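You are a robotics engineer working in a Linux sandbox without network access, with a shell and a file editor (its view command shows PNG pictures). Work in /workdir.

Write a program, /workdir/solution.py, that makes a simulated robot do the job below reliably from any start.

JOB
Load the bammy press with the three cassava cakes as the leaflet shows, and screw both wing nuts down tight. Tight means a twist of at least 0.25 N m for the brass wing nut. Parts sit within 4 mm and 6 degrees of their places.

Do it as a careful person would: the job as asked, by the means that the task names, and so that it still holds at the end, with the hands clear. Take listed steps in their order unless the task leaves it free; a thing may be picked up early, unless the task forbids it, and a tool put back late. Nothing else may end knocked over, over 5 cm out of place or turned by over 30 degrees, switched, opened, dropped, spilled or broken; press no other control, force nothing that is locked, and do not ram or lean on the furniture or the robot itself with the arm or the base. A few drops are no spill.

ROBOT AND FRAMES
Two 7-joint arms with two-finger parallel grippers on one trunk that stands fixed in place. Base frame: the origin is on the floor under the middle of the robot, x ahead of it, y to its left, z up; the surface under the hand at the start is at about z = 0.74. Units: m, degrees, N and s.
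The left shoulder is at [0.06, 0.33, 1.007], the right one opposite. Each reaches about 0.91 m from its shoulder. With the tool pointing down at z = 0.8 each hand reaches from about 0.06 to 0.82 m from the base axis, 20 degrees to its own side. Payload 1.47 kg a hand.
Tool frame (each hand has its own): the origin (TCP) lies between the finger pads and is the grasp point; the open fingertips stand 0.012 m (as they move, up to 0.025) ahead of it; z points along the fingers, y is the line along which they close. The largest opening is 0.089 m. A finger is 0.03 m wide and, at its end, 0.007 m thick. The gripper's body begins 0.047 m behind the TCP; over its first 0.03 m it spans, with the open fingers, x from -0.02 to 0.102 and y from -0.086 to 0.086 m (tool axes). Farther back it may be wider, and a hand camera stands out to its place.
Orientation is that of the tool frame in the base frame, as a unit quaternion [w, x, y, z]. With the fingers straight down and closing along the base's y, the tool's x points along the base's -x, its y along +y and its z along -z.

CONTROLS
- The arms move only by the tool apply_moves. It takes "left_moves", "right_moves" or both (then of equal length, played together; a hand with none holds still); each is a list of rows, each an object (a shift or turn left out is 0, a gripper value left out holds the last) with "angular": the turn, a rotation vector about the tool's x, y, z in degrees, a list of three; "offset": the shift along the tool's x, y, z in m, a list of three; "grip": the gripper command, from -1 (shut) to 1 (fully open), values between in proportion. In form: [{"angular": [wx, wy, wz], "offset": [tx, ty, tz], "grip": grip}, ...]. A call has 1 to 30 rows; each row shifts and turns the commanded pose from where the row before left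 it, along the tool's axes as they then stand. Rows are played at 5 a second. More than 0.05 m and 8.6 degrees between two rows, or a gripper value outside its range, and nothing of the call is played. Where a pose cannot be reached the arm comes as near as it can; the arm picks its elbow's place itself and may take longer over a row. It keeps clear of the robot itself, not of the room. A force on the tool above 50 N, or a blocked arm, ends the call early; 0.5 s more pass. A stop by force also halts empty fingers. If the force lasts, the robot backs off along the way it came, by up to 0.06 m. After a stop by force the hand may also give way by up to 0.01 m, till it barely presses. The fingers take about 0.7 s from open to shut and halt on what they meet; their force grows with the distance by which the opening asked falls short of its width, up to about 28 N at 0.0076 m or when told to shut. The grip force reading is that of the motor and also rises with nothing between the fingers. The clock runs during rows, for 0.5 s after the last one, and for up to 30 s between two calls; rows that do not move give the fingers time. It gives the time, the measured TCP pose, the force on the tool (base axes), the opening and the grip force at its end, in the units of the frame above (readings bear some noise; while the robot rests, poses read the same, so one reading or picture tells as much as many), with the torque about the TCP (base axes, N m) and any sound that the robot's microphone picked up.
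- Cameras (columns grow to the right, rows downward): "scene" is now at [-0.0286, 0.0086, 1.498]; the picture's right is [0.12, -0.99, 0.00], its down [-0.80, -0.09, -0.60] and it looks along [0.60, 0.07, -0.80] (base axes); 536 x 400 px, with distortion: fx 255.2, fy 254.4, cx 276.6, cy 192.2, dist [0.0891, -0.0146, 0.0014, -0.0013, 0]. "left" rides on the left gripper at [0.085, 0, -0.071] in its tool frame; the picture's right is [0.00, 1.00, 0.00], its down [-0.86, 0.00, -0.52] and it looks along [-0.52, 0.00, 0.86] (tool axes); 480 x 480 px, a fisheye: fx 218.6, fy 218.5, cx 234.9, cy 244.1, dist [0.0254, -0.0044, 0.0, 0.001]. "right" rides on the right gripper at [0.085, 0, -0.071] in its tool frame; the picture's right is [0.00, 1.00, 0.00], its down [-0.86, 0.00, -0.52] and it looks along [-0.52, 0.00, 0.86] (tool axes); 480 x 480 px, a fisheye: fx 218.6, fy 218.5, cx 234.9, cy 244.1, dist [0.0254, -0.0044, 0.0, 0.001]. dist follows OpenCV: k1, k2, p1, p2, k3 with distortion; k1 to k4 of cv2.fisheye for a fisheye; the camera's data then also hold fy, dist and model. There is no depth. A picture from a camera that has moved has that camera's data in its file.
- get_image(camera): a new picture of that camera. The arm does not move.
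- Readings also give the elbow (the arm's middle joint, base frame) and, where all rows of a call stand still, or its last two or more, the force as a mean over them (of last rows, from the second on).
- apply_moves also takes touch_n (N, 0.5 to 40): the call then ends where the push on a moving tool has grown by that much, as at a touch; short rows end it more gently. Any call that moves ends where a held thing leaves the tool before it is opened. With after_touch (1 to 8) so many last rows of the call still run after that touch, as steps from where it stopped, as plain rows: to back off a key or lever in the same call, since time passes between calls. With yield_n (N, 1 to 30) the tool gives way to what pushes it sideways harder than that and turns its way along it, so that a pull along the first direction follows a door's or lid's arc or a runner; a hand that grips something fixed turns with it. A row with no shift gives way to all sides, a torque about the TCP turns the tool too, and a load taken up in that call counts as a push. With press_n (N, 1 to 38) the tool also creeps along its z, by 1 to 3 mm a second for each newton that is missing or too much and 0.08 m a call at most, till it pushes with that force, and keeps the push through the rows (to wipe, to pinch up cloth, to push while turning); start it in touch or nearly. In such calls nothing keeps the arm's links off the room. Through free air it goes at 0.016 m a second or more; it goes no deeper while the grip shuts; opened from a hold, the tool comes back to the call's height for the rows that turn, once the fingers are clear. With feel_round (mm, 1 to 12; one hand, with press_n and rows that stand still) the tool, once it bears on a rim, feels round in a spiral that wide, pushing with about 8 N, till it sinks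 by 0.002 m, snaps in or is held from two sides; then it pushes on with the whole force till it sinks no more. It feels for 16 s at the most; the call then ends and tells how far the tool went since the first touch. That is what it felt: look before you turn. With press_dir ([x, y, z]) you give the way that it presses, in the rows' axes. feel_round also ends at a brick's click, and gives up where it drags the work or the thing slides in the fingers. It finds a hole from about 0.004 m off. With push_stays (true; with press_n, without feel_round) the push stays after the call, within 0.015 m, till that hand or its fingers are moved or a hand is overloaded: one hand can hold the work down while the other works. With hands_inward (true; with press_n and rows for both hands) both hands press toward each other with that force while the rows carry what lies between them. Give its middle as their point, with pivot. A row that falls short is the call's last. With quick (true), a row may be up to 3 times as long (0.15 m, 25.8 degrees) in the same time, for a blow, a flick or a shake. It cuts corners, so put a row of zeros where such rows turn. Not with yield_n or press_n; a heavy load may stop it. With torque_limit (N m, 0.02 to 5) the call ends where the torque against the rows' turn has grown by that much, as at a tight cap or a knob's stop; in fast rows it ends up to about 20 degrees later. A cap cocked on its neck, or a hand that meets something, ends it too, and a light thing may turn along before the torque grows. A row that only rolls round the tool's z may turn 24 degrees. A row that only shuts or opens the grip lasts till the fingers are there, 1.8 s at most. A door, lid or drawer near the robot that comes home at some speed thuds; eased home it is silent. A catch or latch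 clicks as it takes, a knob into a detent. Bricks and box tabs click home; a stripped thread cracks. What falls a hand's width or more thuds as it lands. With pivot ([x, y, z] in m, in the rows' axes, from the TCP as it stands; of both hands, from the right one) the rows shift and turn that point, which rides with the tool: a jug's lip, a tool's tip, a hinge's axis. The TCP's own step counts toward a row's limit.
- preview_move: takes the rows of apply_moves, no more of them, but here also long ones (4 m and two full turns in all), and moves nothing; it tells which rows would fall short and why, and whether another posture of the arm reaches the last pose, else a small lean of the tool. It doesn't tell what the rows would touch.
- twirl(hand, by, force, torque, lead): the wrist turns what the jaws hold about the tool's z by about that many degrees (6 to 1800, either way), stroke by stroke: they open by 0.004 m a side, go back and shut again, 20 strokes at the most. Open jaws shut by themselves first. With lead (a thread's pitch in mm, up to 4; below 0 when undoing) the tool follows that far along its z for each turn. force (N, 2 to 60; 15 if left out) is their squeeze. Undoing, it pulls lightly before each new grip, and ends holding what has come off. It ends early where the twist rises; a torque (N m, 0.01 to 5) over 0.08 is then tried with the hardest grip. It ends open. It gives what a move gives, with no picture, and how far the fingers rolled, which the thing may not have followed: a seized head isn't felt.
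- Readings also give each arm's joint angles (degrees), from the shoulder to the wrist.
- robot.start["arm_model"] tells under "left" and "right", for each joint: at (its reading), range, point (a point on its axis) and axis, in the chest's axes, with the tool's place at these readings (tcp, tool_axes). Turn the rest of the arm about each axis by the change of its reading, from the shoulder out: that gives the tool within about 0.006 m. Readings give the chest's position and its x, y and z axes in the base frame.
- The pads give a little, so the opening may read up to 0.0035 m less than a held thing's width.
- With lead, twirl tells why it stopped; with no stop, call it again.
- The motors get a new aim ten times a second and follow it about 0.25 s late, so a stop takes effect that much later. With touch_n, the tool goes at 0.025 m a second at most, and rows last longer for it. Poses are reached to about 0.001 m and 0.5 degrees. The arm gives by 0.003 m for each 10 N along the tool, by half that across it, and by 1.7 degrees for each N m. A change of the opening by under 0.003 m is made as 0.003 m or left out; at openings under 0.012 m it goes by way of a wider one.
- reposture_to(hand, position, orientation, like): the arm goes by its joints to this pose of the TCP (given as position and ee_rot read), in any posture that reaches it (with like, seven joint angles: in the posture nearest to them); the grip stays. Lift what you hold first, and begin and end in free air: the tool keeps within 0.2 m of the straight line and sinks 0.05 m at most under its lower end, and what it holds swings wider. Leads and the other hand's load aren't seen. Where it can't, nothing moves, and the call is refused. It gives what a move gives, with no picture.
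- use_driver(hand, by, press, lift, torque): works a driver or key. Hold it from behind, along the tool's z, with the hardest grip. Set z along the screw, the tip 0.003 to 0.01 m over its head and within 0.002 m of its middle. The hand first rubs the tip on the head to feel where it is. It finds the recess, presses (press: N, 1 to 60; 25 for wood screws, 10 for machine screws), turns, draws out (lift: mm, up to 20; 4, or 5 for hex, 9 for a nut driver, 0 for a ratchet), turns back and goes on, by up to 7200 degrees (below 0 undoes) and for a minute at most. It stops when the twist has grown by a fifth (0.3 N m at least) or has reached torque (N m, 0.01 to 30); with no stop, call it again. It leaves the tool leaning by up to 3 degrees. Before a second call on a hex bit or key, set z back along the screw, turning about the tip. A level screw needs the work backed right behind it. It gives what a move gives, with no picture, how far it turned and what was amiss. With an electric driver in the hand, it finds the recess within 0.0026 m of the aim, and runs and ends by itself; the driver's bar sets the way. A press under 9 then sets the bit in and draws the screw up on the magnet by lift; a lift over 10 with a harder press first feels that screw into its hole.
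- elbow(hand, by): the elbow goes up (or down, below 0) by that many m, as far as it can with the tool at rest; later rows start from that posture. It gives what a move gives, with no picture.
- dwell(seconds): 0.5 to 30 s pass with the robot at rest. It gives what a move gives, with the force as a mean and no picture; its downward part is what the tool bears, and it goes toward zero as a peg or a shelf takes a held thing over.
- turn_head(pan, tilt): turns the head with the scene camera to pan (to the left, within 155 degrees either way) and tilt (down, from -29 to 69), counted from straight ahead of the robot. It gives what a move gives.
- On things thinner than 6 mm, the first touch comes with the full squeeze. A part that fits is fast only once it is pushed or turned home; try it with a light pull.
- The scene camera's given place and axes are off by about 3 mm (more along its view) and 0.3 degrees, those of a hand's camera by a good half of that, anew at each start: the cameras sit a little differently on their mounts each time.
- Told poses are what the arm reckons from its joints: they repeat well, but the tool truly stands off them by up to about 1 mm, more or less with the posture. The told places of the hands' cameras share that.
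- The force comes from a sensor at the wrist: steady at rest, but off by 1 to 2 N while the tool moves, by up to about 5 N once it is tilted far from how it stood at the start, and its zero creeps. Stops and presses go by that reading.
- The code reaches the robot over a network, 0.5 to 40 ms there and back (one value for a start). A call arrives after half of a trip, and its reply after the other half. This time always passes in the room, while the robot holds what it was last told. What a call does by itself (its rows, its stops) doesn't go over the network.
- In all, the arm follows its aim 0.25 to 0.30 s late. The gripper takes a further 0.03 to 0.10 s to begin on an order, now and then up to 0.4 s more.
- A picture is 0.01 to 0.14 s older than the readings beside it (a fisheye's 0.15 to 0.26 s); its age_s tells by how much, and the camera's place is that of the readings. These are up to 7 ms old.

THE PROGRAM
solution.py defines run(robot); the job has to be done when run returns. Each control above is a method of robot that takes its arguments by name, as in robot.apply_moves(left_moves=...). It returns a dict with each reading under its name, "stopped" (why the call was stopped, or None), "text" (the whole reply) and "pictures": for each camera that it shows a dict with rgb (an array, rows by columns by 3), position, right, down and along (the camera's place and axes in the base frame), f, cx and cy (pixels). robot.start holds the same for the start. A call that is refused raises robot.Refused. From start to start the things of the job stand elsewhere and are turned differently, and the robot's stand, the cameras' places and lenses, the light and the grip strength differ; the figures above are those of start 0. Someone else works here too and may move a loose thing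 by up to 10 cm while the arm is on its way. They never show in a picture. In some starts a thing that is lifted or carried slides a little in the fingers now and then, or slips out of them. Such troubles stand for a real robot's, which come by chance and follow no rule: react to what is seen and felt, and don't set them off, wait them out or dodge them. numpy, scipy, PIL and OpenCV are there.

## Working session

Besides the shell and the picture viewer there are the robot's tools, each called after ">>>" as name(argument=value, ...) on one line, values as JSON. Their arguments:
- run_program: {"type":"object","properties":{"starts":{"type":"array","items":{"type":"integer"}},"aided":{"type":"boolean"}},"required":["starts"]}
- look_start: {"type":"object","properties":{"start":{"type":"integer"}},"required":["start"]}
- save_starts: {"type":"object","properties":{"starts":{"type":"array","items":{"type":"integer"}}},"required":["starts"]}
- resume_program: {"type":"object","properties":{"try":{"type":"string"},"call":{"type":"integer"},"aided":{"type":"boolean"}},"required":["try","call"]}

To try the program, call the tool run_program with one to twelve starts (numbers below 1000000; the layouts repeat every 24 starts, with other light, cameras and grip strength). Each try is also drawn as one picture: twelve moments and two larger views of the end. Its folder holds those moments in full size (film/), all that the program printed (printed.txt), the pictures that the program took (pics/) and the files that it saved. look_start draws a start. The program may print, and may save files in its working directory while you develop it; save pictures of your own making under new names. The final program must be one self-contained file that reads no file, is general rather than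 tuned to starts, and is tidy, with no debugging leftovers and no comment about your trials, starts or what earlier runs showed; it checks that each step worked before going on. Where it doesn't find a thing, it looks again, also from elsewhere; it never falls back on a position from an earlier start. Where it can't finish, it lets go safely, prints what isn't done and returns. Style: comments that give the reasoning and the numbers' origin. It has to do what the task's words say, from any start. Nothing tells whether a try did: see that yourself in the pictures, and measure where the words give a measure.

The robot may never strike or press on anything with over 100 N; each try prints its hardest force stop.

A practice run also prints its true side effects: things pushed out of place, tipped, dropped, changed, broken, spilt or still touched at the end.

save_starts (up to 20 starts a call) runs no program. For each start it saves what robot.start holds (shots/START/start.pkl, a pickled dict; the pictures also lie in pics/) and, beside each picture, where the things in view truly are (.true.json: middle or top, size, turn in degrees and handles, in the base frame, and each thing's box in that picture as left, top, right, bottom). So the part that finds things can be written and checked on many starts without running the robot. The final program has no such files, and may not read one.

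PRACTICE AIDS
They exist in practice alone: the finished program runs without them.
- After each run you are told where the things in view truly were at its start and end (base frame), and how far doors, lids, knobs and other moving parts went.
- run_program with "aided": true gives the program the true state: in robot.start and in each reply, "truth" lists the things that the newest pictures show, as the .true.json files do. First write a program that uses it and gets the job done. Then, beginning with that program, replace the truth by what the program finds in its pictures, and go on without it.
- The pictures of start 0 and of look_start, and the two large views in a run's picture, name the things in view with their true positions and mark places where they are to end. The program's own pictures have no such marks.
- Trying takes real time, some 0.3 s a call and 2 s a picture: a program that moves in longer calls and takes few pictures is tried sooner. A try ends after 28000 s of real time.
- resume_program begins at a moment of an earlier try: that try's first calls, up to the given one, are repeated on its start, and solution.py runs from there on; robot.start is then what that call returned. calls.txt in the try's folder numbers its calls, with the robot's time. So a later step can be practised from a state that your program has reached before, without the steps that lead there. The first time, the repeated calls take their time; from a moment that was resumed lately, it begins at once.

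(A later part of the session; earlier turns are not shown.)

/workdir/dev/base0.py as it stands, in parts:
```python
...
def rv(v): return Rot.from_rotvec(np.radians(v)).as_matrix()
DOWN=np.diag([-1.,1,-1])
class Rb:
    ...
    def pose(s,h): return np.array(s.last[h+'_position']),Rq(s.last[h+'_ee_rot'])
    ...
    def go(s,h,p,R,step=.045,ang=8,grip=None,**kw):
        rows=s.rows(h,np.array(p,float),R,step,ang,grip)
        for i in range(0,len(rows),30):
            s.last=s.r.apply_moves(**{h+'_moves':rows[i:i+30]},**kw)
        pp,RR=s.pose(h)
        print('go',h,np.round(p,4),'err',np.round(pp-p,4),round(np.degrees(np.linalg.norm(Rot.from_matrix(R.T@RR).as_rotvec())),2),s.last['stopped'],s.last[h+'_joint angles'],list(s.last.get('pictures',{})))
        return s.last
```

View /workdir/v/a.png

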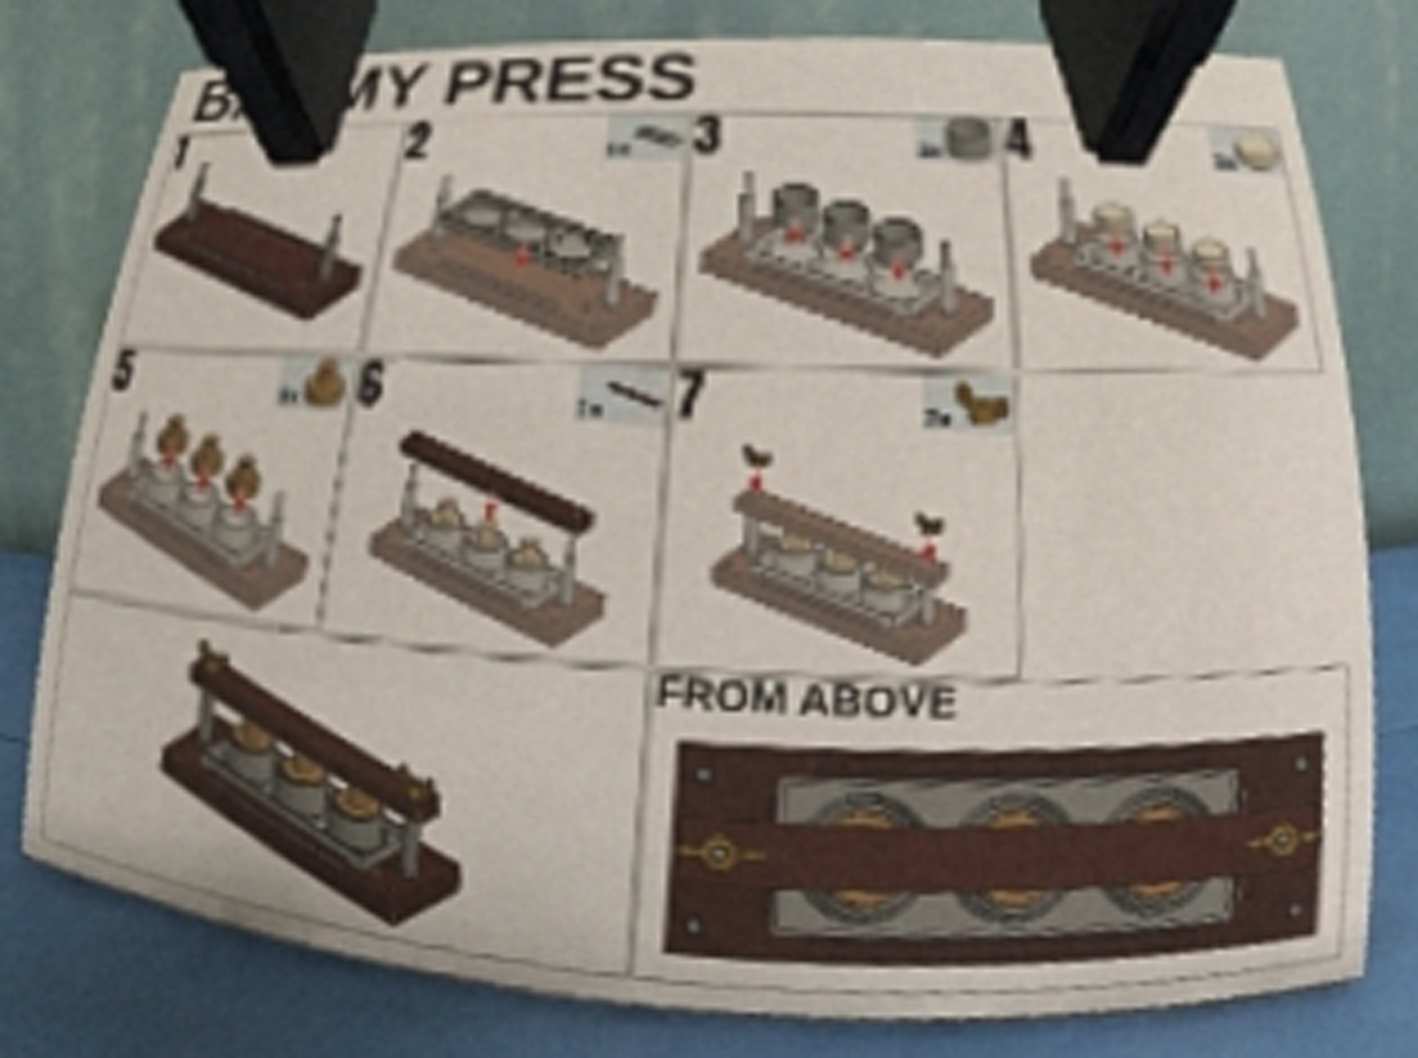

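View /workdir/v/b.png

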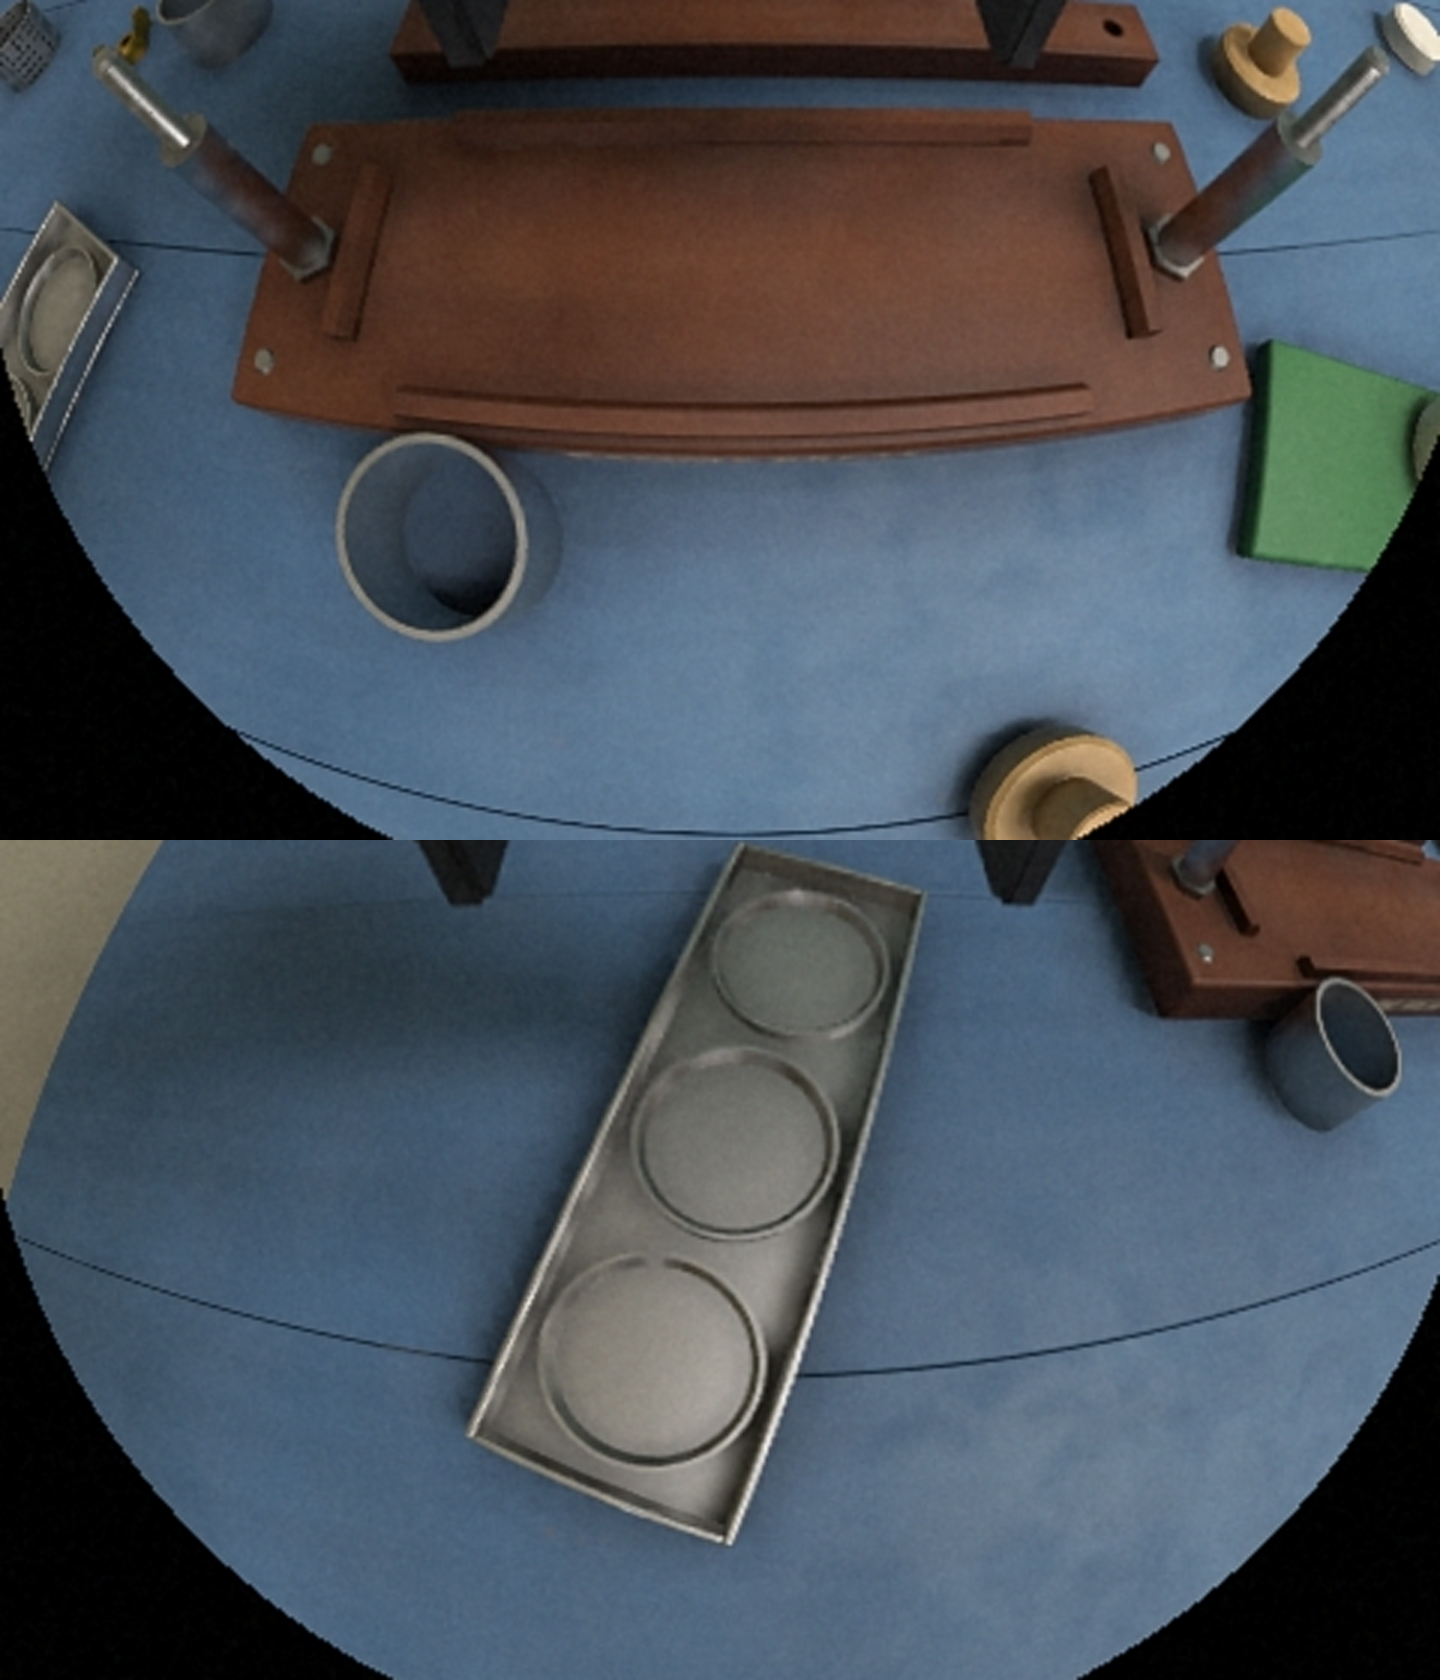

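View /workdir/runs/004_start0/film.png

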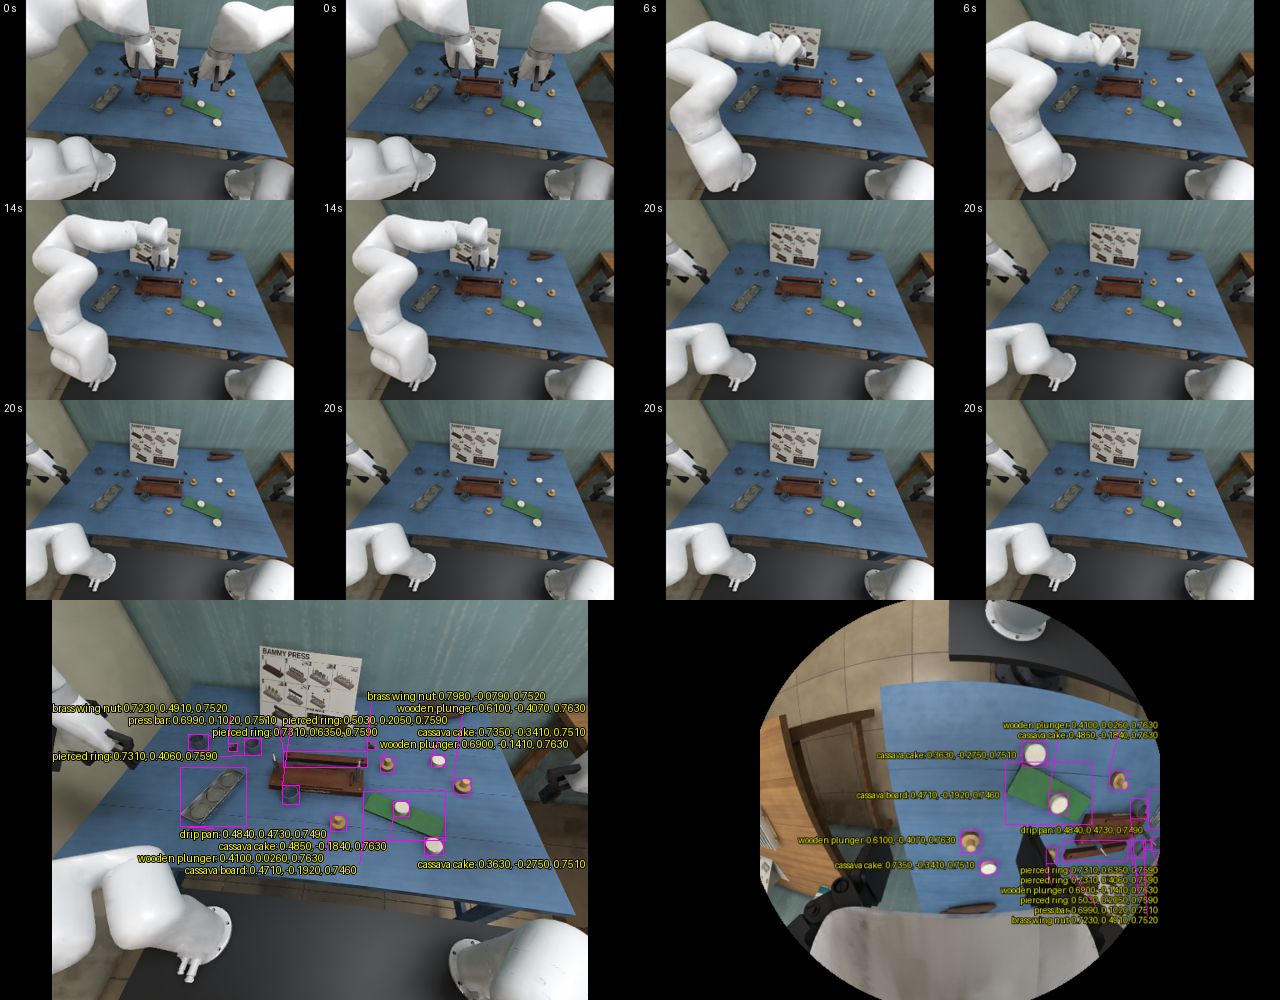

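```bash
cd /workdir; ls -la runs/004_start0/film; cat runs/004_start0/pics/016_left.json; cat runs/004_start0/pics/021_scene.json; for s in 1 2 3 4 5 6; do cat shots/$s/pics/000_left.json | sed 's/.*"f"/"f"/'; echo; cat shots/$s/pics/000_right.json | sed 's/.*"f"/"f"/'; echo;  cat shots/$s/pics/000_scene.json | sed 's/"right".*"f"/"f"/'; echo; done
```

```text
total 2664
drwxr-xr-x 2 agent agent   4096 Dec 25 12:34 .
drwxr-xr-x 4 agent agent   4096 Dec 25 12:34 ..
-rw-r--r-- 1 agent agent 231247 Jan  1  1970 00_0s.png
-rw-r--r-- 1 agent agent 231247 Jan  1  1970 01_0s.png
-rw-r--r-- 1 agent agent 216279 Jan  1  1970 02_6s.png
-rw-r--r-- 1 agent agent 216279 Jan  1  1970 03_6s.png
-rw-r--r-- 1 agent agent 215532 Jan  1  1970 04_14s.png
-rw-r--r-- 1 agent agent 215532 Jan  1  1970 05_14s.png
-rw-r--r-- 1 agent agent 215461 Jan  1  1970 06_20s.png
-rw-r--r-- 1 agent agent 215461 Jan  1  1970 07_20s.png
-rw-r--r-- 1 agent agent 234965 Jan  1  1970 08_20s.png
-rw-r--r-- 1 agent agent 234965 Jan  1  1970 09_20s.png
-rw-r--r-- 1 agent agent 236203 Jan  1  1970 10_20s.png
-rw-r--r-- 1 agent agent 236203 Jan  1  1970 11_20s.png
{"position": [0.5157, 0.1193, 0.9498], "right": [0.0007, 1.0, -0.0019], "down": [0.8546, 0.0004, 0.5193], "along": [0.5193, -0.002, -0.8546], "f": 218.6, "cx": 234.9, "cy": 244.1, "fy": 218.5, "dist": [0.0254, -0.0044, 0.0, 0.001], "model": "fisheye", "age_s": 0.209}{"position": [-0.0286, 0.0086, 1.498], "right": [0.1161, -0.9932, 0.0], "down": [-0.795, -0.0929, -0.5995], "along": [0.5954, 0.0696, -0.8004], "f": 255.2, "cx": 276.6, "cy": 192.2, "fy": 254.4, "dist": [0.0891, -0.0146, 0.0014, -0.0013, 0], "model": "radial", "age_s": 0.034}"f": 218.6, "cx": 234.9, "cy": 244.1, "fy": 218.5, "dist": [0.0254, -0.0044, 0.0, 0.001], "model": "fisheye", "age_s": 0.218}
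"f": 218.6, "cx": 234.9, "cy": 244.1, "fy": 218.5, "dist": [0.0254, -0.0044, 0.0, 0.001], "model": "fisheye", "age_s": 0.208}
{"position": [-0.0285, 0.0015, 1.4974], "f": 227.0, "cx": 276.6, "cy": 192.2, "fy": 226.2, "dist": [0.0891, -0.0146, 0.0014, -0.0013, 0], "model": "radial", "age_s": 0.027}
"f": 218.6, "cx": 234.9, "cy": 244.1, "fy": 218.5, "dist": [0.0254, -0.0044, 0.0, 0.001], "model": "fisheye", "age_s": 0.225}
"f": 218.6, "cx": 234.9, "cy": 244.1, "fy": 218.5, "dist": [0.0254, -0.0044, 0.0, 0.001], "model": "fisheye", "age_s": 0.224}
{"position": [-0.0254, -0.0018, 1.5017], "f": 201.4, "cx": 276.6, "cy": 192.2, "fy": 200.7, "dist": [0.0891, -0.0146, 0.0014, -0.0013, 0], "model": "radial", "age_s": 0.034}
"f": 218.6, "cx": 234.9, "cy": 244.1, "fy": 218.5, "dist": [0.0254, -0.0044, 0.0, 0.001], "model": "fisheye", "age_s": 0.235}
"f": 218.6, "cx": 234.9, "cy": 244.1, "fy": 218.5, "dist": [0.0254, -0.0044, 0.0, 0.001], "model": "fisheye", "age_s": 0.188}
{"position": [-0.0261, 0.0068, 1.501], "f": 246.4, "cx": 276.6, "cy": 192.2, "fy": 245.6, "dist": [0.0891, -0.0146, 0.0014, -0.0013, 0], "model": "radial", "age_s": 0.088}
"f": 218.6, "cx": 234.9, "cy": 244.1, "fy": 218.5, "dist": [0.0254, -0.0044, 0.0, 0.001], "model": "fisheye", "age_s": 0.239}
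"f": 218.6, "cx": 234.9, "cy": 244.1, "fy": 218.5, "dist": [0.0254, -0.0044, 0.0, 0.001], "model": "fisheye", "age_s": 0.195}
{"position": [-0.0275, 0.0117, 1.4998], "f": 203.3, "cx": 276.6, "cy": 192.2, "fy": 202.6, "dist": [0.0891, -0.0146, 0.0014, -0.0013, 0], "model": "radial", "age_s": 0.039}
"f": 218.6, "cx": 234.9, "cy": 244.1, "fy": 218.5, "dist": [0.0254, -0.0044, 0.0, 0.001], "model": "fisheye", "age_s": 0.213}
"f": 218.6, "cx": 234.9, "cy": 244.1, "fy": 218.5, "dist": [0.0254, -0.0044, 0.0, 0.001], "model": "fisheye", "age_s": 0.224}
{"position": [-0.032, 0.0191, 1.4962], "f": 220.1, "cx": 276.6, "cy": 192.2, "fy": 219.4, "dist": [0.0891, -0.0146, 0.0014, -0.0013, 0], "model": "radial", "age_s": 0.042}
"f": 218.6, "cx": 234.9, "cy": 244.1, "fy": 218.5, "dist": [0.0254, -0.0044, 0.0, 0.001], "model": "fisheye", "age_s": 0.221}
"f": 218.6, "cx": 234.9, "cy": 244.1, "fy": 218.5, "dist": [0.0254, -0.0044, 0.0, 0.001], "model": "fisheye", "age_s": 0.19}
{"position": [-0.0325, 0.0208, 1.4961], "f": 275.9, "cx": 276.6, "cy": 192.2, "fy": 275.1, "dist": [0.0891, -0.0146, 0.0014, -0.0013, 0], "model": "radial", "age_s": 0.117}
```

```bash
cd /workdir; cat dev/base0.py > solution.py; cat >> solution.py <<'E'
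def Rz(a): return rv([0,0,a])
SH={'left':np.array([.06,.33]),'right':np.array([.06,-.33])}
def run(robot):
    b=Rb(robot); log=[]
    def snap(h,tag):
        b.last=robot.dwell(seconds=0.5)
        r=robot.get_image(camera=h)
        log.append(dict(tag=tag,hand=h,pic=r['pictures'][h],pos=b.last[h+'_position'],q=b.last[h+'_ee_rot'],w=b.last[h+'_gripper_width'],j=b.last[h+'_joint angles']))
    def yawgo(h,p,psi):
        # unwrapped yaw
        p0,R0=b.pose(h); cur=b.psi[h]
        n=int(np.ceil(abs(psi-cur)/90)) or 1
        for i in range(1,n+1):
            b.go(h,p0+(np.array(p)-p0)*i/n,Rz(cur+(psi-cur)*i/n)@DOWN)
        b.psi[h]=psi
    b.psi={'left':0,'right':0}
    b.go('right',[.35,-.40,1.05],DOWN)
    for i in range(3):
        b.last=robot.dwell(seconds=0.5); print(b.last['right_position'],b.last['right_ee_rot'])
    for i in range(3):
        b.last=robot.apply_moves(right_moves=[{}]); print('zero',b.last['right_position'],b.last['right_ee_rot'])
    for d in [.0003,.0003,.0003,.001,-.001,-.0005,.01,-.01]:
        b.last=robot.apply_moves(right_moves=[{'offset':[d,0,0]}]); print('step',d,b.last['right_position'],b.last['right_ee_rot'])
    for i in range(4):
        b.last=robot.apply_moves(right_moves=[{'offset':[0,.04*(-1)**i,0]}]*3); print('big',b.last['right_position'],b.last['right_ee_rot'])
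    print(robot.preview_move(right_moves=[{'offset':[-.5,0,0]}]))
    print(robot.preview_move(right_moves=[{'offset':[-.1,0,0]}]))
    # fingers
    for g in [1,.8,.6,.4,.2,0,-.2,-.4,-.6,-.8,-1,1]:
        b.last=robot.apply_moves(right_moves=[{'grip':g}]); print('grip',g,b.last['right_gripper_width'],b.last['right_grasp_force'])
        snap('right','grip%g'%g)
    for psi in [0,45,90,135,180,225,270,315]:
        yawgo('left',[.60,.12,.93],psi); snap('left','press')
    for psi in [270,180,90,0]:
        yawgo('left',[.60,.27,.90],psi); snap('left','postL')
    for psi in [0,90,180,270]:
        yawgo('left',[.60,-.03,.90],psi); snap('left','postR')
    yawgo('left',[.484,.473,.93],270)
    for psi in [270,180,110,40]:
        yawgo('left',[.484,.473,.84],psi); snap('left','pan')
    yawgo('left',[.484,.473,.93],40)
    yawgo('left',[.41,.026,.93],0)
    for psi in [0,90,180,270]:
        yawgo('left',[.41,.026,.82],psi); snap('left','plunger')
    yawgo('left',[.41,.026,.93],270)
    yawgo('left',[.723,.491,.93],270)
    for psi in [270,225,180,135,90,45]:
        yawgo('left',[.723,.491,.80],psi); snap('left','nut')
    yawgo('left',[.723,.491,.93],45)
    pickle.dump(log,open('log.pkl','wb'))
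E
```

```text
(no output)
```

>>> run_program(starts=[0])

```text
start 0: the program ran to its end; ended at 155 s after 153 calls; force stops 0; side effects: none; picture: runs/005_start0/film.png
truly, at the start (base frame, m): drip pan middle [0.484, 0.473, 0.749], turned -19.0 degrees; pierced ring middle [0.731, 0.635, 0.759], turned 31.0 degrees; cassava cake middle [0.485, -0.184, 0.763], turned -124.0 degrees; wooden plunger middle [0.41, 0.026, 0.763], turned 43.0 degrees; pierced ring middle [0.731, 0.406, 0.759], turned -16.0 degrees; cassava cake middle [0.363, -0.275, 0.751], turned -43.0 degrees; wooden plunger middle [0.69, -0.141, 0.763], turned 129.0 degrees; pierced ring middle [0.503, 0.205, 0.759], turned 124.0 degrees; cassava cake middle [0.735, -0.341, 0.751], turned 23.0 degrees; wooden plunger middle [0.61, -0.407, 0.763], turned -11.0 degrees; press bar middle [0.699, 0.102, 0.751], turned -90.0 degrees; brass wing nut middle [0.723, 0.491, 0.752], turned -34.0 degrees; brass wing nut middle [0.798, -0.079, 0.752], turned -146.0 degrees; cassava board middle [0.471, -0.192, 0.746], turned -111.0 degrees
truly, at the end (base frame, m): drip pan middle [0.484, 0.473, 0.749], turned -19.0 degrees; pierced ring middle [0.731, 0.635, 0.759], turned 31.0 degrees; cassava cake middle [0.485, -0.184, 0.763], turned -124.0 degrees; wooden plunger middle [0.41, 0.026, 0.763], turned 43.0 degrees; pierced ring middle [0.731, 0.406, 0.759], turned -16.0 degrees; cassava cake middle [0.363, -0.275, 0.751], turned -43.0 degrees; wooden plunger middle [0.69, -0.141, 0.763], turned 129.0 degrees; pierced ring middle [0.503, 0.205, 0.759], turned 124.0 degrees; cassava cake middle [0.735, -0.341, 0.751], turned 23.0 degrees; wooden plunger middle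 [0.61, -0.407, 0.763], turned -11.0 degrees; press bar middle [0.699, 0.102, 0.751], turned -90.0 degrees; brass wing nut middle [0.669, 0.574, 0.752], turned -66.0 degrees; brass wing nut middle [0.798, -0.079, 0.752], turned -146.0 degrees; cassava board middle [0.471, -0.192, 0.746], turned -111.0 degrees; leaflet middle [0.976, 0.208, 0.873], turned -97.0 degrees
[]
go left [ 0.6  -0.03  0.9 ] err [-0.0003 -0.0005 -0.0005] 0.49 None [61.4, 47.5, -44.8, 70.9, 32.4, 74.0, 108.0] []
go left [0.484 0.473 0.93 ] err [0.0008 0.0011 0.0004] 0.14 None [64.0, -9.9, -80.3, 124.8, -11.5, 57.6, 80.0] []
go left [0.484 0.473 0.84 ] err [ 0.0004  0.0001 -0.0002] 0.18 None [94.0, -18.9, -111.3, 130.5, -25.2, 45.5, 89.8] []
go left [0.484 0.473 0.84 ] err [ 0.0006 -0.0001  0.0002] 0.36 None [84.4, -36.1, -98.6, 128.8, -45.6, 54.6, 14.1] []
go left [0.484 0.473 0.84 ] err [ 0.0003  0.0003 -0.0007] 0.12 None [83.0, -49.8, -93.3, 127.2, -57.4, 64.7, -48.6] []
go left [0.484 0.473 0.84 ] err [ 0.0001 -0.0004  0.0006] 0.23 None [82.8, -60.5, -89.2, 126.3, -64.9, 73.5, -114.4] []
go left [0.484 0.473 0.93 ] err [ 0.0004 -0.0008  0.0001] 0.41 None [80.6, -57.1, -77.6, 120.6, -55.9, 83.2, -117.4] []
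go left [0.41  0.026 0.93 ] err [-0.0011  0.0004  0.0004] 0.54 None [140.3, -42.5, -84.5, 118.6, -44.5, 73.1, -106.3] []
go left [0.41  0.026 0.82 ] err [ 0.0005 -0.0014  0.0009] 0.34 None [148.4, -46.3, -100.8, 124.7, -55.4, 59.4, -100.6] []
go left [0.41  0.026 0.82 ] err [-0.0008  0.      0.0005] 0.27 None [154.4, -31.5, -110.5, 126.6, -40.6, 49.3, -19.9] []
go left [0.41  0.026 0.82 ] err [ 0.001  -0.0005 -0.0006] 0.5 None [160.6, -24.9, -118.2, 127.4, -31.4, 44.7, 63.8] []
go left [0.41  0.026 0.82 ] err [-0.0006 -0.0004  0.    ] 0.26 None [164.7, -22.0, -122.4, 127.7, -27.4, 43.8, 150.9] []
go left [0.41  0.026 0.93 ] err [ 0.0006  0.0017 -0.0006] 0.16 None [147.4, -3.4, -105.8, 122.3, -3.7, 56.7, 133.6] []
go left [0.723 0.491 0.93 ] err [-0.0007 -0.0024 -0.0003] 0.37 None [148.5, -54.6, -139.3, 49.8, -31.9, 84.6, 88.3] []
go left [0.723 0.491 0.8  ] err [0.0015 0.0015 0.002 ] 0.16 None [145.7, -60.2, -142.1, 62.0, -35.0, 68.0, 91.4] []
go left [0.723 0.491 0.8  ] err [-0.0012 -0.0008 -0.0017] 0.16 None [142.8, -62.0, -136.2, 62.9, -40.9, 69.3, 49.2] []
go left [0.723 0.491 0.8  ] err [ 0.0003 -0.0007 -0.0009] 0.38 None [140.8, -65.5, -129.2, 60.6, -47.5, 73.1, 5.7] []
go left [0.723 0.491 0.8  ] err [0.0001 0.0008 0.0006] 0.16 None [138.6, -66.7, -125.0, 61.6, -51.6, 73.8, -37.9] []
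go left [0.723 0.491 0.8  ] err [-0.0009  0.0003  0.0003] 0.18 None [136.7, -69.3, -119.3, 61.6, -57.1, 76.2, -81.3] []
go left [0.723 0.491 0.8  ] err [ 0.0005 -0.0003  0.    ] 0.33 None [136.1, -72.0, -114.7, 60.3, -61.7, 78.9, -125.6] []
go left [0.723 0.491 0.93 ] err [0.     0.0006 0.    ] 0.08 None [141.6, -63.6, -113.1, 47.7, -55.5, 92.3, -130.5] []
```

```bash
cd /workdir; ls runs/005_start0; head -60 runs/005_start0/printed.txt | cut -c1-600; python3 -c "
import pickle,cv2,numpy as np
L=pickle.load(open('runs/005_start0/log.pkl','rb'))
def sheet(I,fn,n=4,sc=.8):
    ims=[cv2.resize(L[i]['pic']['rgb'][:,:,::-1],None,fx=sc,fy=sc) for i in I]
    for im,i in zip(ims,I): cv2.putText(im,str(i),(5,20),0,.7,(255,255,255),2)
    while len(ims)%n: ims.append(ims[0]*0)
    cv2.imwrite(fn,np.vstack([np.hstack(ims[i:i+n]) for i in range(0,len(ims),n)]))
print(len(L))
sheet([0,3,6,10]+list(range(28,42,1))[:12],'v/a.png')
"
```

```text
calls.txt
film
film.png
log.pkl
pics
printed.txt
solution.py
go right [ 0.35 -0.4   1.05] err [ 0.      0.     -0.0001] 0.23 None [41.1, -48.4, -36.5, 133.3, -26.2, 89.0, -164.6] []
[0.3495, -0.3998, 1.05] [0.0, 0.0, 1.0, 0.0]
[0.3496, -0.3999, 1.05] [0.0, 0.0, 1.0, 0.0]
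[0.3496, -0.3999, 1.05] [0.0, 0.0, 1.0, 0.0]
zero [0.3496, -0.3999, 1.05] [0.0, 0.0, 1.0, 0.0]
zero [0.3496, -0.3999, 1.05] [0.0, 0.0, 1.0, 0.0]
zero [0.3496, -0.3999, 1.05] [0.0, 0.0, 1.0, 0.0]
step 0.0003 [0.3496, -0.3999, 1.05] [0.0, 0.0, 1.0, 0.0]
step 0.0003 [0.3496, -0.3999, 1.05] [0.0, 0.0, 1.0, 0.0]
step 0.0003 [0.3496, -0.3999, 1.05] [0.0, 0.0, 1.0, 0.0]
step 0.001 [0.3483, -0.4002, 1.0498] [0.0, 0.0, 1.0, 0.0]
step -0.001 [0.3494, -0.3998, 1.0499] [0.0, 0.0, 1.0, 0.0]
step -0.0005 [0.3494, -0.3999, 1.0499] [0.0, 0.0, 1.0, 0.0]
step 0.01 [0.3396, -0.3998, 1.05] [0.001, 0.0, 1.0, 0.0]
step -0.01 [0.3499, -0.3999, 1.0501] [0.0, 0.0, 1.0, 0.0]
big [0.35, -0.2795, 1.0497] [0.0, 0.0, 1.0, -0.001]
big [0.3498, -0.3999, 1.0495] [0.0, 0.0, 1.0, 0.001]
big [0.3494, -0.2801, 1.0498] [0.0, 0.001, 1.0, -0.002]
big [0.3498, -0.4002, 1.0499] [0.0, 0.0, 1.0, 0.002]
{'stopped': None, 'text': 'right hand would fall short: row 1 (row 1: joint 7 at its end (1 is at the shoulder); short by 0.137 m and 0.0 degrees; no clear posture reaches the last pose from here)', 'right hand would fall short': 'row 1 (row 1: joint 7 at its end (1 is at the shoulder); short by 0.137 m and 0.0 degrees; no clear posture reaches the last pose from here)', 'pictures': {}}
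{'stopped': None, 'text': 'every row is in reach', 'every row is in reach': '', 'pictures': {}}
grip 1 0.0887 0.1
grip 0.8 0.08 0.0
grip 0.6 0.0709 0.1
grip 0.4 0.0619 0.0
grip 0.2 0.0528 0.1
grip 0 0.0441 0.0
grip -0.2 0.0359 0.0
grip -0.4 0.0268 0.0
grip -0.6 0.0181 0.1
grip -0.8 0.008 0.0
grip -1 0.0 22.3
grip 1 0.0887 0.0
go left [0.6  0.12 0.93] err [ 0.0001 -0.0006  0.0006] 0.16 None [36.9, 23.7, -18.8, 93.1, 8.2, 64.5, -164.0] []
go left [0.6  0.12 0.93] err [-0.0006  0.0004 -0.0006] 0.39 None [42.8, 24.9, -26.3, 93.0, 12.2, 65.1, -121.4] []
go left [0.6  0.12 0.93] err [ 0.0004 -0.0003 -0.0006] 0.44 None [49.0, 26.6, -34.1, 92.7, 15.9, 65.7, -78.5] []
go left [0.6  0.12 0.93] err [-0.0002  0.0002  0.    ] 0.14 None [54.8, 28.4, -41.7, 92.8, 20.1, 66.5, -36.5] []
go left [0.6  0.12 0.93] err [-0.0002  0.0005  0.0001] 0.28 None [60.3, 31.1, -49.4, 92.7, 25.2, 67.8, 5.2] []
go left [0.6  0.12 0.93] err [-0.0003 -0.0006 -0.0006] 0.45 None [65.2, 35.4, -57.3, 91.6, 31.2, 70.5, 47.3] []
go left [0.6  0.12 0.93] err [-0.0003 -0.0001 -0.0001] 0.27 None [69.3, 40.3, -65.0, 90.9, 37.6, 73.7, 88.4] []
go left [0.6  0.12 0.93] err [ 0.0002  0.0003 -0.0004] 0.14 None [72.5, 45.8, -72.3, 90.7, 44.6, 76.8, 129.6] []
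go left [0.6  0.27 0.9 ] err [ 0.0009 -0.0003 -0.0002] 0.58 None [61.3, 36.6, -67.1, 103.0, 36.8, 66.3, 71.6] []
go left [0.6  0.27 0.9 ] err [-0.0003  0.0003  0.    ] 0.28 None [51.1, 26.1, -51.5, 105.1, 23.2, 59.9, -9.5] []
go left [0.6  0.27 0.9 ] err [-0.0001  0.0003 -0.0001] 0.38 None [38.9, 21.2, -36.7, 105.7, 15.1, 57.7, -93.9] []
go left [0.6  0.27 0.9 ] err [-0.0002  0.0007  0.001 ] 0.16 None [12.0, 17.6, -6.3, 105.8, 2.2, 56.7, -175.4] []
go left [ 0.6  -0.03  0.9 ] err [ 0.0001  0.0006 -0.0004] 0.11 None [32.8, 39.2, 1.2, 72.5, -0.9, 68.4, -145.8] []
go left [ 0.6  -0.03  0.9 ] err [-0.0002 -0.0006  0.0007] 0.3 None [43.2, 40.2, -14.4, 71.8, 10.1, 69.3, -61.4] []
go left [ 0.6  -0.03  0.9 ] err [ 0.0006  0.0003 -0.0002] 0.43 None [53.2, 42.7, -30.1, 72.1, 21.1, 70.3, 22.6] []
go left [ 0.6  -0.03  0.9 ] err [-0.0003 -0.0005 -0.0005] 0.49 None [61.4, 47.5, -44.8, 70.9, 32.4, 74.0, 108.0] []
go left [0.484 0.473 0.93 ] err [0.0008 0.0011 0.0004] 0.14 None [64.0, -9.9, -80.3, 124.8, -11.5, 57.6, 80.0] []
go left [0.484 0.473 0.84 ] err [ 0.0004  0.0001 -0.0002] 0.18 None [94.0, -18.9, -111.3, 130.5, -25.2, 45.5, 89.8] []
go left [0.484 0.473 0.84 ] err [ 0.0006 -0.0001  0.0002] 0.36 None [84.4, -36.1, -98.6, 128.8, -45.6, 54.6, 14.1] []
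go left [0.484 0.473 0.84 ] err [ 0.0003  0.0003 -0.0007] 0.12 None [83.0, -49.8, -93.3, 127.2, -57.4, 64.7, -48.6] []
go left [0.484 0.473 0.84 ] err [ 0.0001 -0.0004  0.0006] 0.23 None [82.8, -60.5, -89.2, 126.3, -64.9, 73.5, -114.4] []
go left [0.484 0.473 0.93 ] err [ 0.0004 -0.0008  0.0001] 0.41 None [80.6, -57.1, -77.6, 120.6, -55.9, 83.2, -117.4] []
go left [0.41  0.026 0.93 ] err [-0.0011  0.0004  0.0004] 0.54 None [140.3, -42.5, -84.5, 118.6, -44.5, 73.1, -106.3] []
go left [0.41  0.026 0.82 ] err [ 0.0005 -0.0014  0.0009] 0.34 None [148.4, -46.3, -100.8, 124.7, -55.4, 59.4, -100.6] []
go left [0.41  0.026 0.82 ] err [-0.0008  0.      0.0005] 0.27 None [154.4, -31.5, -110.5, 126.6, -40.6, 49.3, -19.9] []
go left [0.41  0.026 0.82 ] err [ 0.001  -0.0005 -0.0006] 0.5 None [160.6, -24.9, -118.2, 127.4, -31.4, 44.7, 63.8] []
go left [0.41  0.026 0.82 ] err [-0.0006 -0.0004  0.    ] 0.26 None [164.7, -22.0, -122.4, 127.7, -27.4, 43.8, 150.9] []
42
```

View /workdir/v/a.png

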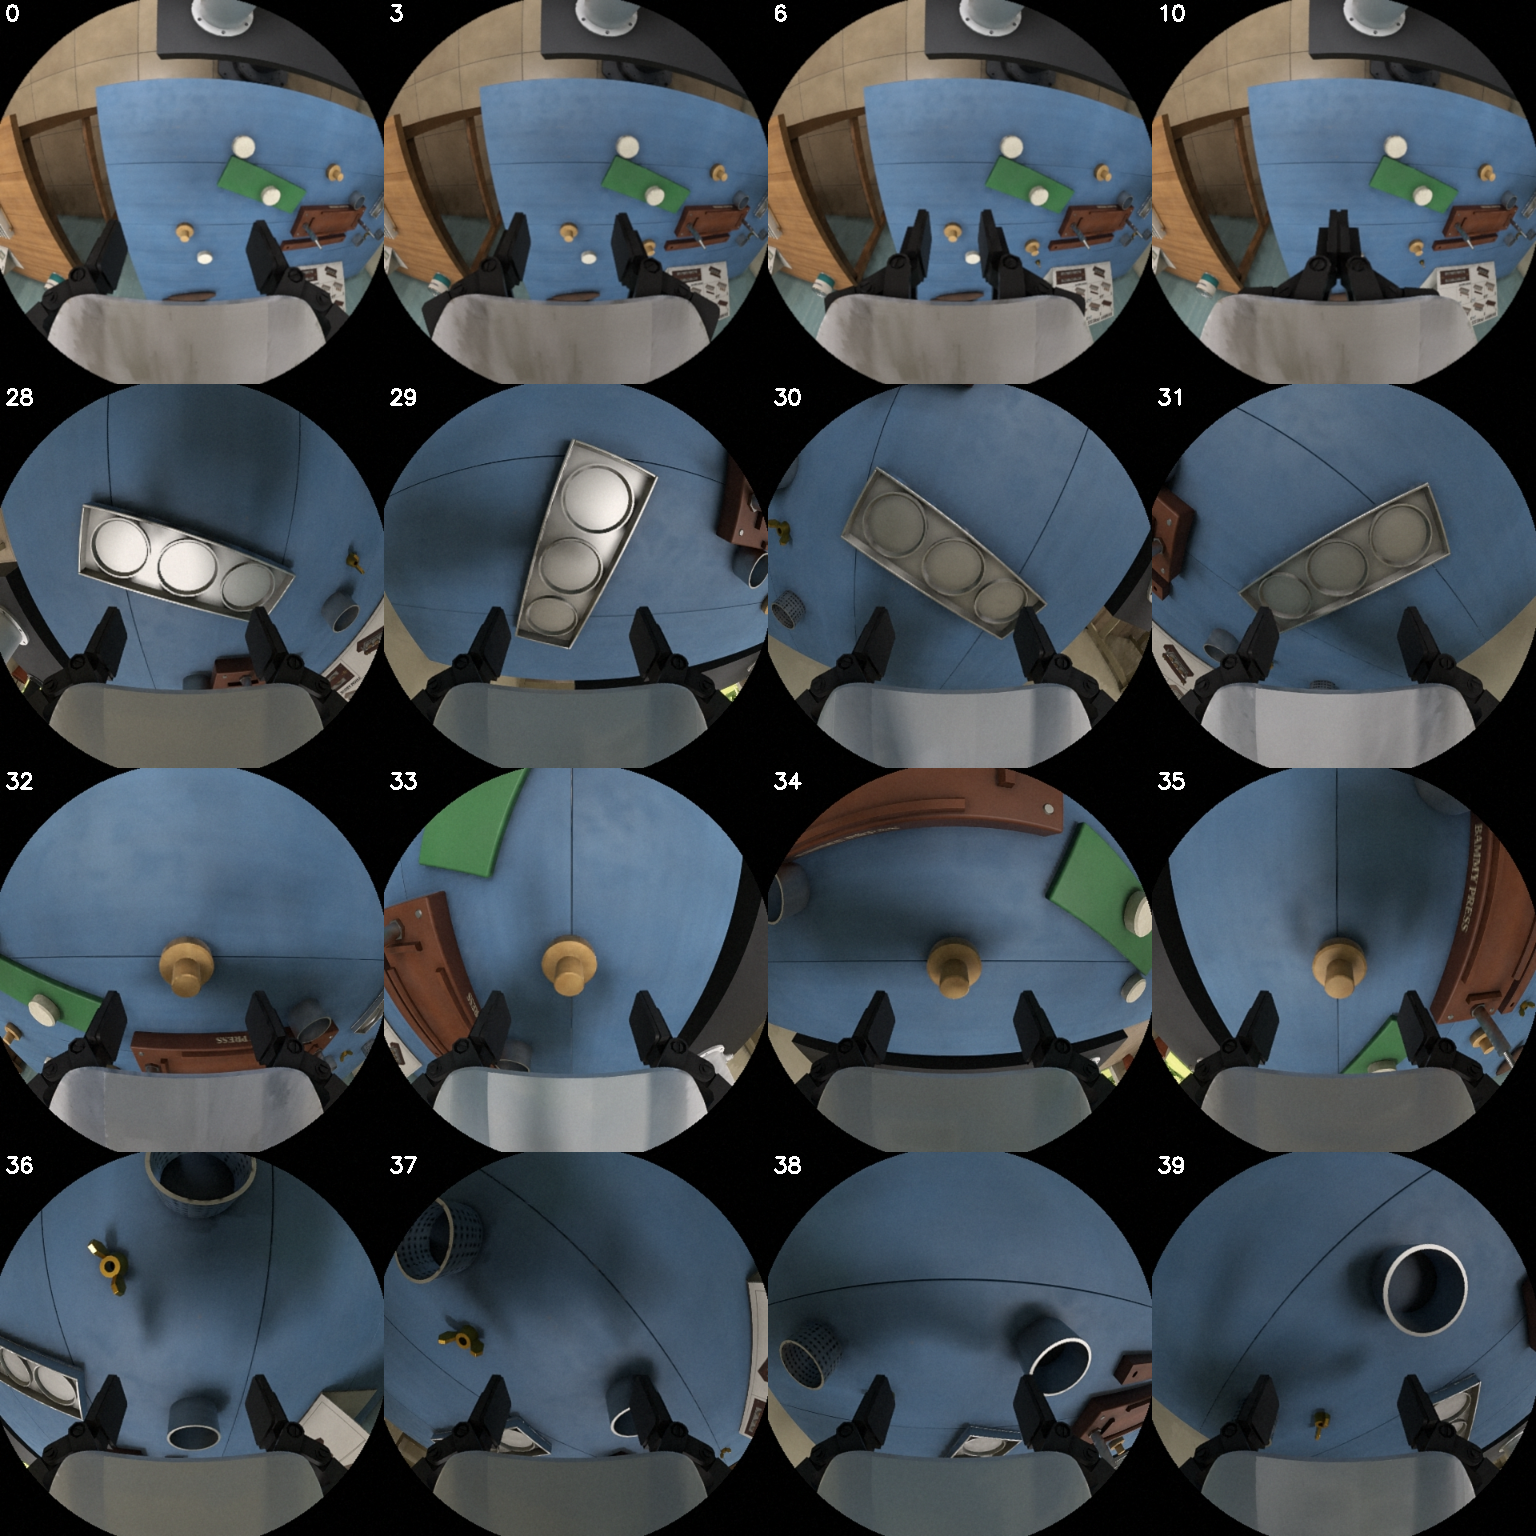

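```bash
cd /workdir; cat > dev/cam0.py <<'E'
import numpy as np, cv2, pickle
from scipy.spatial.transform import Rotation as Rot
class Cam:
    def __init__(s,pic,corr=None):
        s.rgb=pic['rgb']; s.p=np.array(pic['position'],float)
        R=np.array([pic['right'],pic['down'],pic['along']],float).T
        u,_,vt=np.linalg.svd(R); s.R=u@vt
        if corr is not None:
            s.p=s.p+s.R@corr[:3]; s.R=s.R@Rot.from_rotvec(corr[3:]).as_matrix()
        s.f=np.array([pic['f'],pic['fy']]); s.c=np.array([pic['cx'],pic['cy']]); s.d=np.array(pic['dist']); s.fish=pic['model']=='fisheye'
    def project(s,P):
        Q=(np.asarray(P)-s.p)@s.R; d=s.d
        r=np.hypot(Q[...,0],Q[...,1]); t=np.arctan2(r,Q[...,2]); t2=t*t
        k=t*(1+t2*(d[0]+t2*(d[1]+t2*(d[2]+t2*d[3]))))/np.maximum(r,1e-12)
        return Q[...,:2]*k[...,None]*s.f+s.c
    def ray(s,uv):
        m=(np.asarray(uv,float)-s.c)/s.f; td=np.linalg.norm(m,axis=-1); t=td.copy(); d=s.d
        for i in range(8):
            t2=t*t; t=td/(1+t2*(d[0]+t2*(d[1]+t2*(d[2]+t2*d[3]))))
        k=np.sin(t)/np.maximum(td,1e-12)
        return np.concatenate([m*k[...,None],np.cos(t)[...,None]],-1)@s.R.T
    def ortho(s,x0,x1,y0,y1,z,res):
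        X,Y=np.meshgrid(np.arange(x1,x0,-res),np.arange(y1,y0,-res),indexing='ij')
        uv=s.project(np.stack([X,Y,X*0+z],-1)).astype(np.float32)
        return cv2.remap(s.rgb,uv[...,0],uv[...,1],cv2.INTER_CUBIC)
def tri(cams,uvs):
    A=np.zeros((3,3));b=np.zeros(3)
    for c,uv in zip(cams,uvs):
        d=c.ray(uv); M=np.eye(3)-np.outer(d,d); A+=M; b+=M@c.p
    return np.linalg.solve(A,b)
def grid(im,x0,y0,sc,step=20):
    im=cv2.resize(im,None,fx=sc,fy=sc,interpolation=cv2.INTER_CUBIC).copy()
    for x in range((x0//step+1)*step,x0+im.shape[1]//sc,step):
        X=int((x-x0+.5)*sc); cv2.line(im,(X,0),(X,8),(255,255,0)); cv2.putText(im,str(x),(X-12,20),0,.4,(255,255,0))
    for y in range((y0//step+1)*step,y0+im.shape[0]//sc,step):
        Y=int((y-y0+.5)*sc); cv2.line(im,(0,Y),(8,Y),(255,255,0)); cv2.putText(im,str(y),(10,Y+4),0,.4,(255,255,0))
    return im
E
python3 -c "
import sys; sys.path.insert(0,'dev')
from cam0 import *
L=pickle.load(open('runs/005_start0/log.pkl','rb'))
ims=[cv2.resize(L[i]['pic']['rgb'][:400,:,::-1],None,fx=1.6,fy=1.6,interpolation=cv2.INTER_CUBIC) for i in [14,16,20,23]]
cv2.imwrite('v/a.png',np.vstack([np.hstack(ims[:2]),np.hstack(ims[2:])]))
"
```

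```text
(no output)
```

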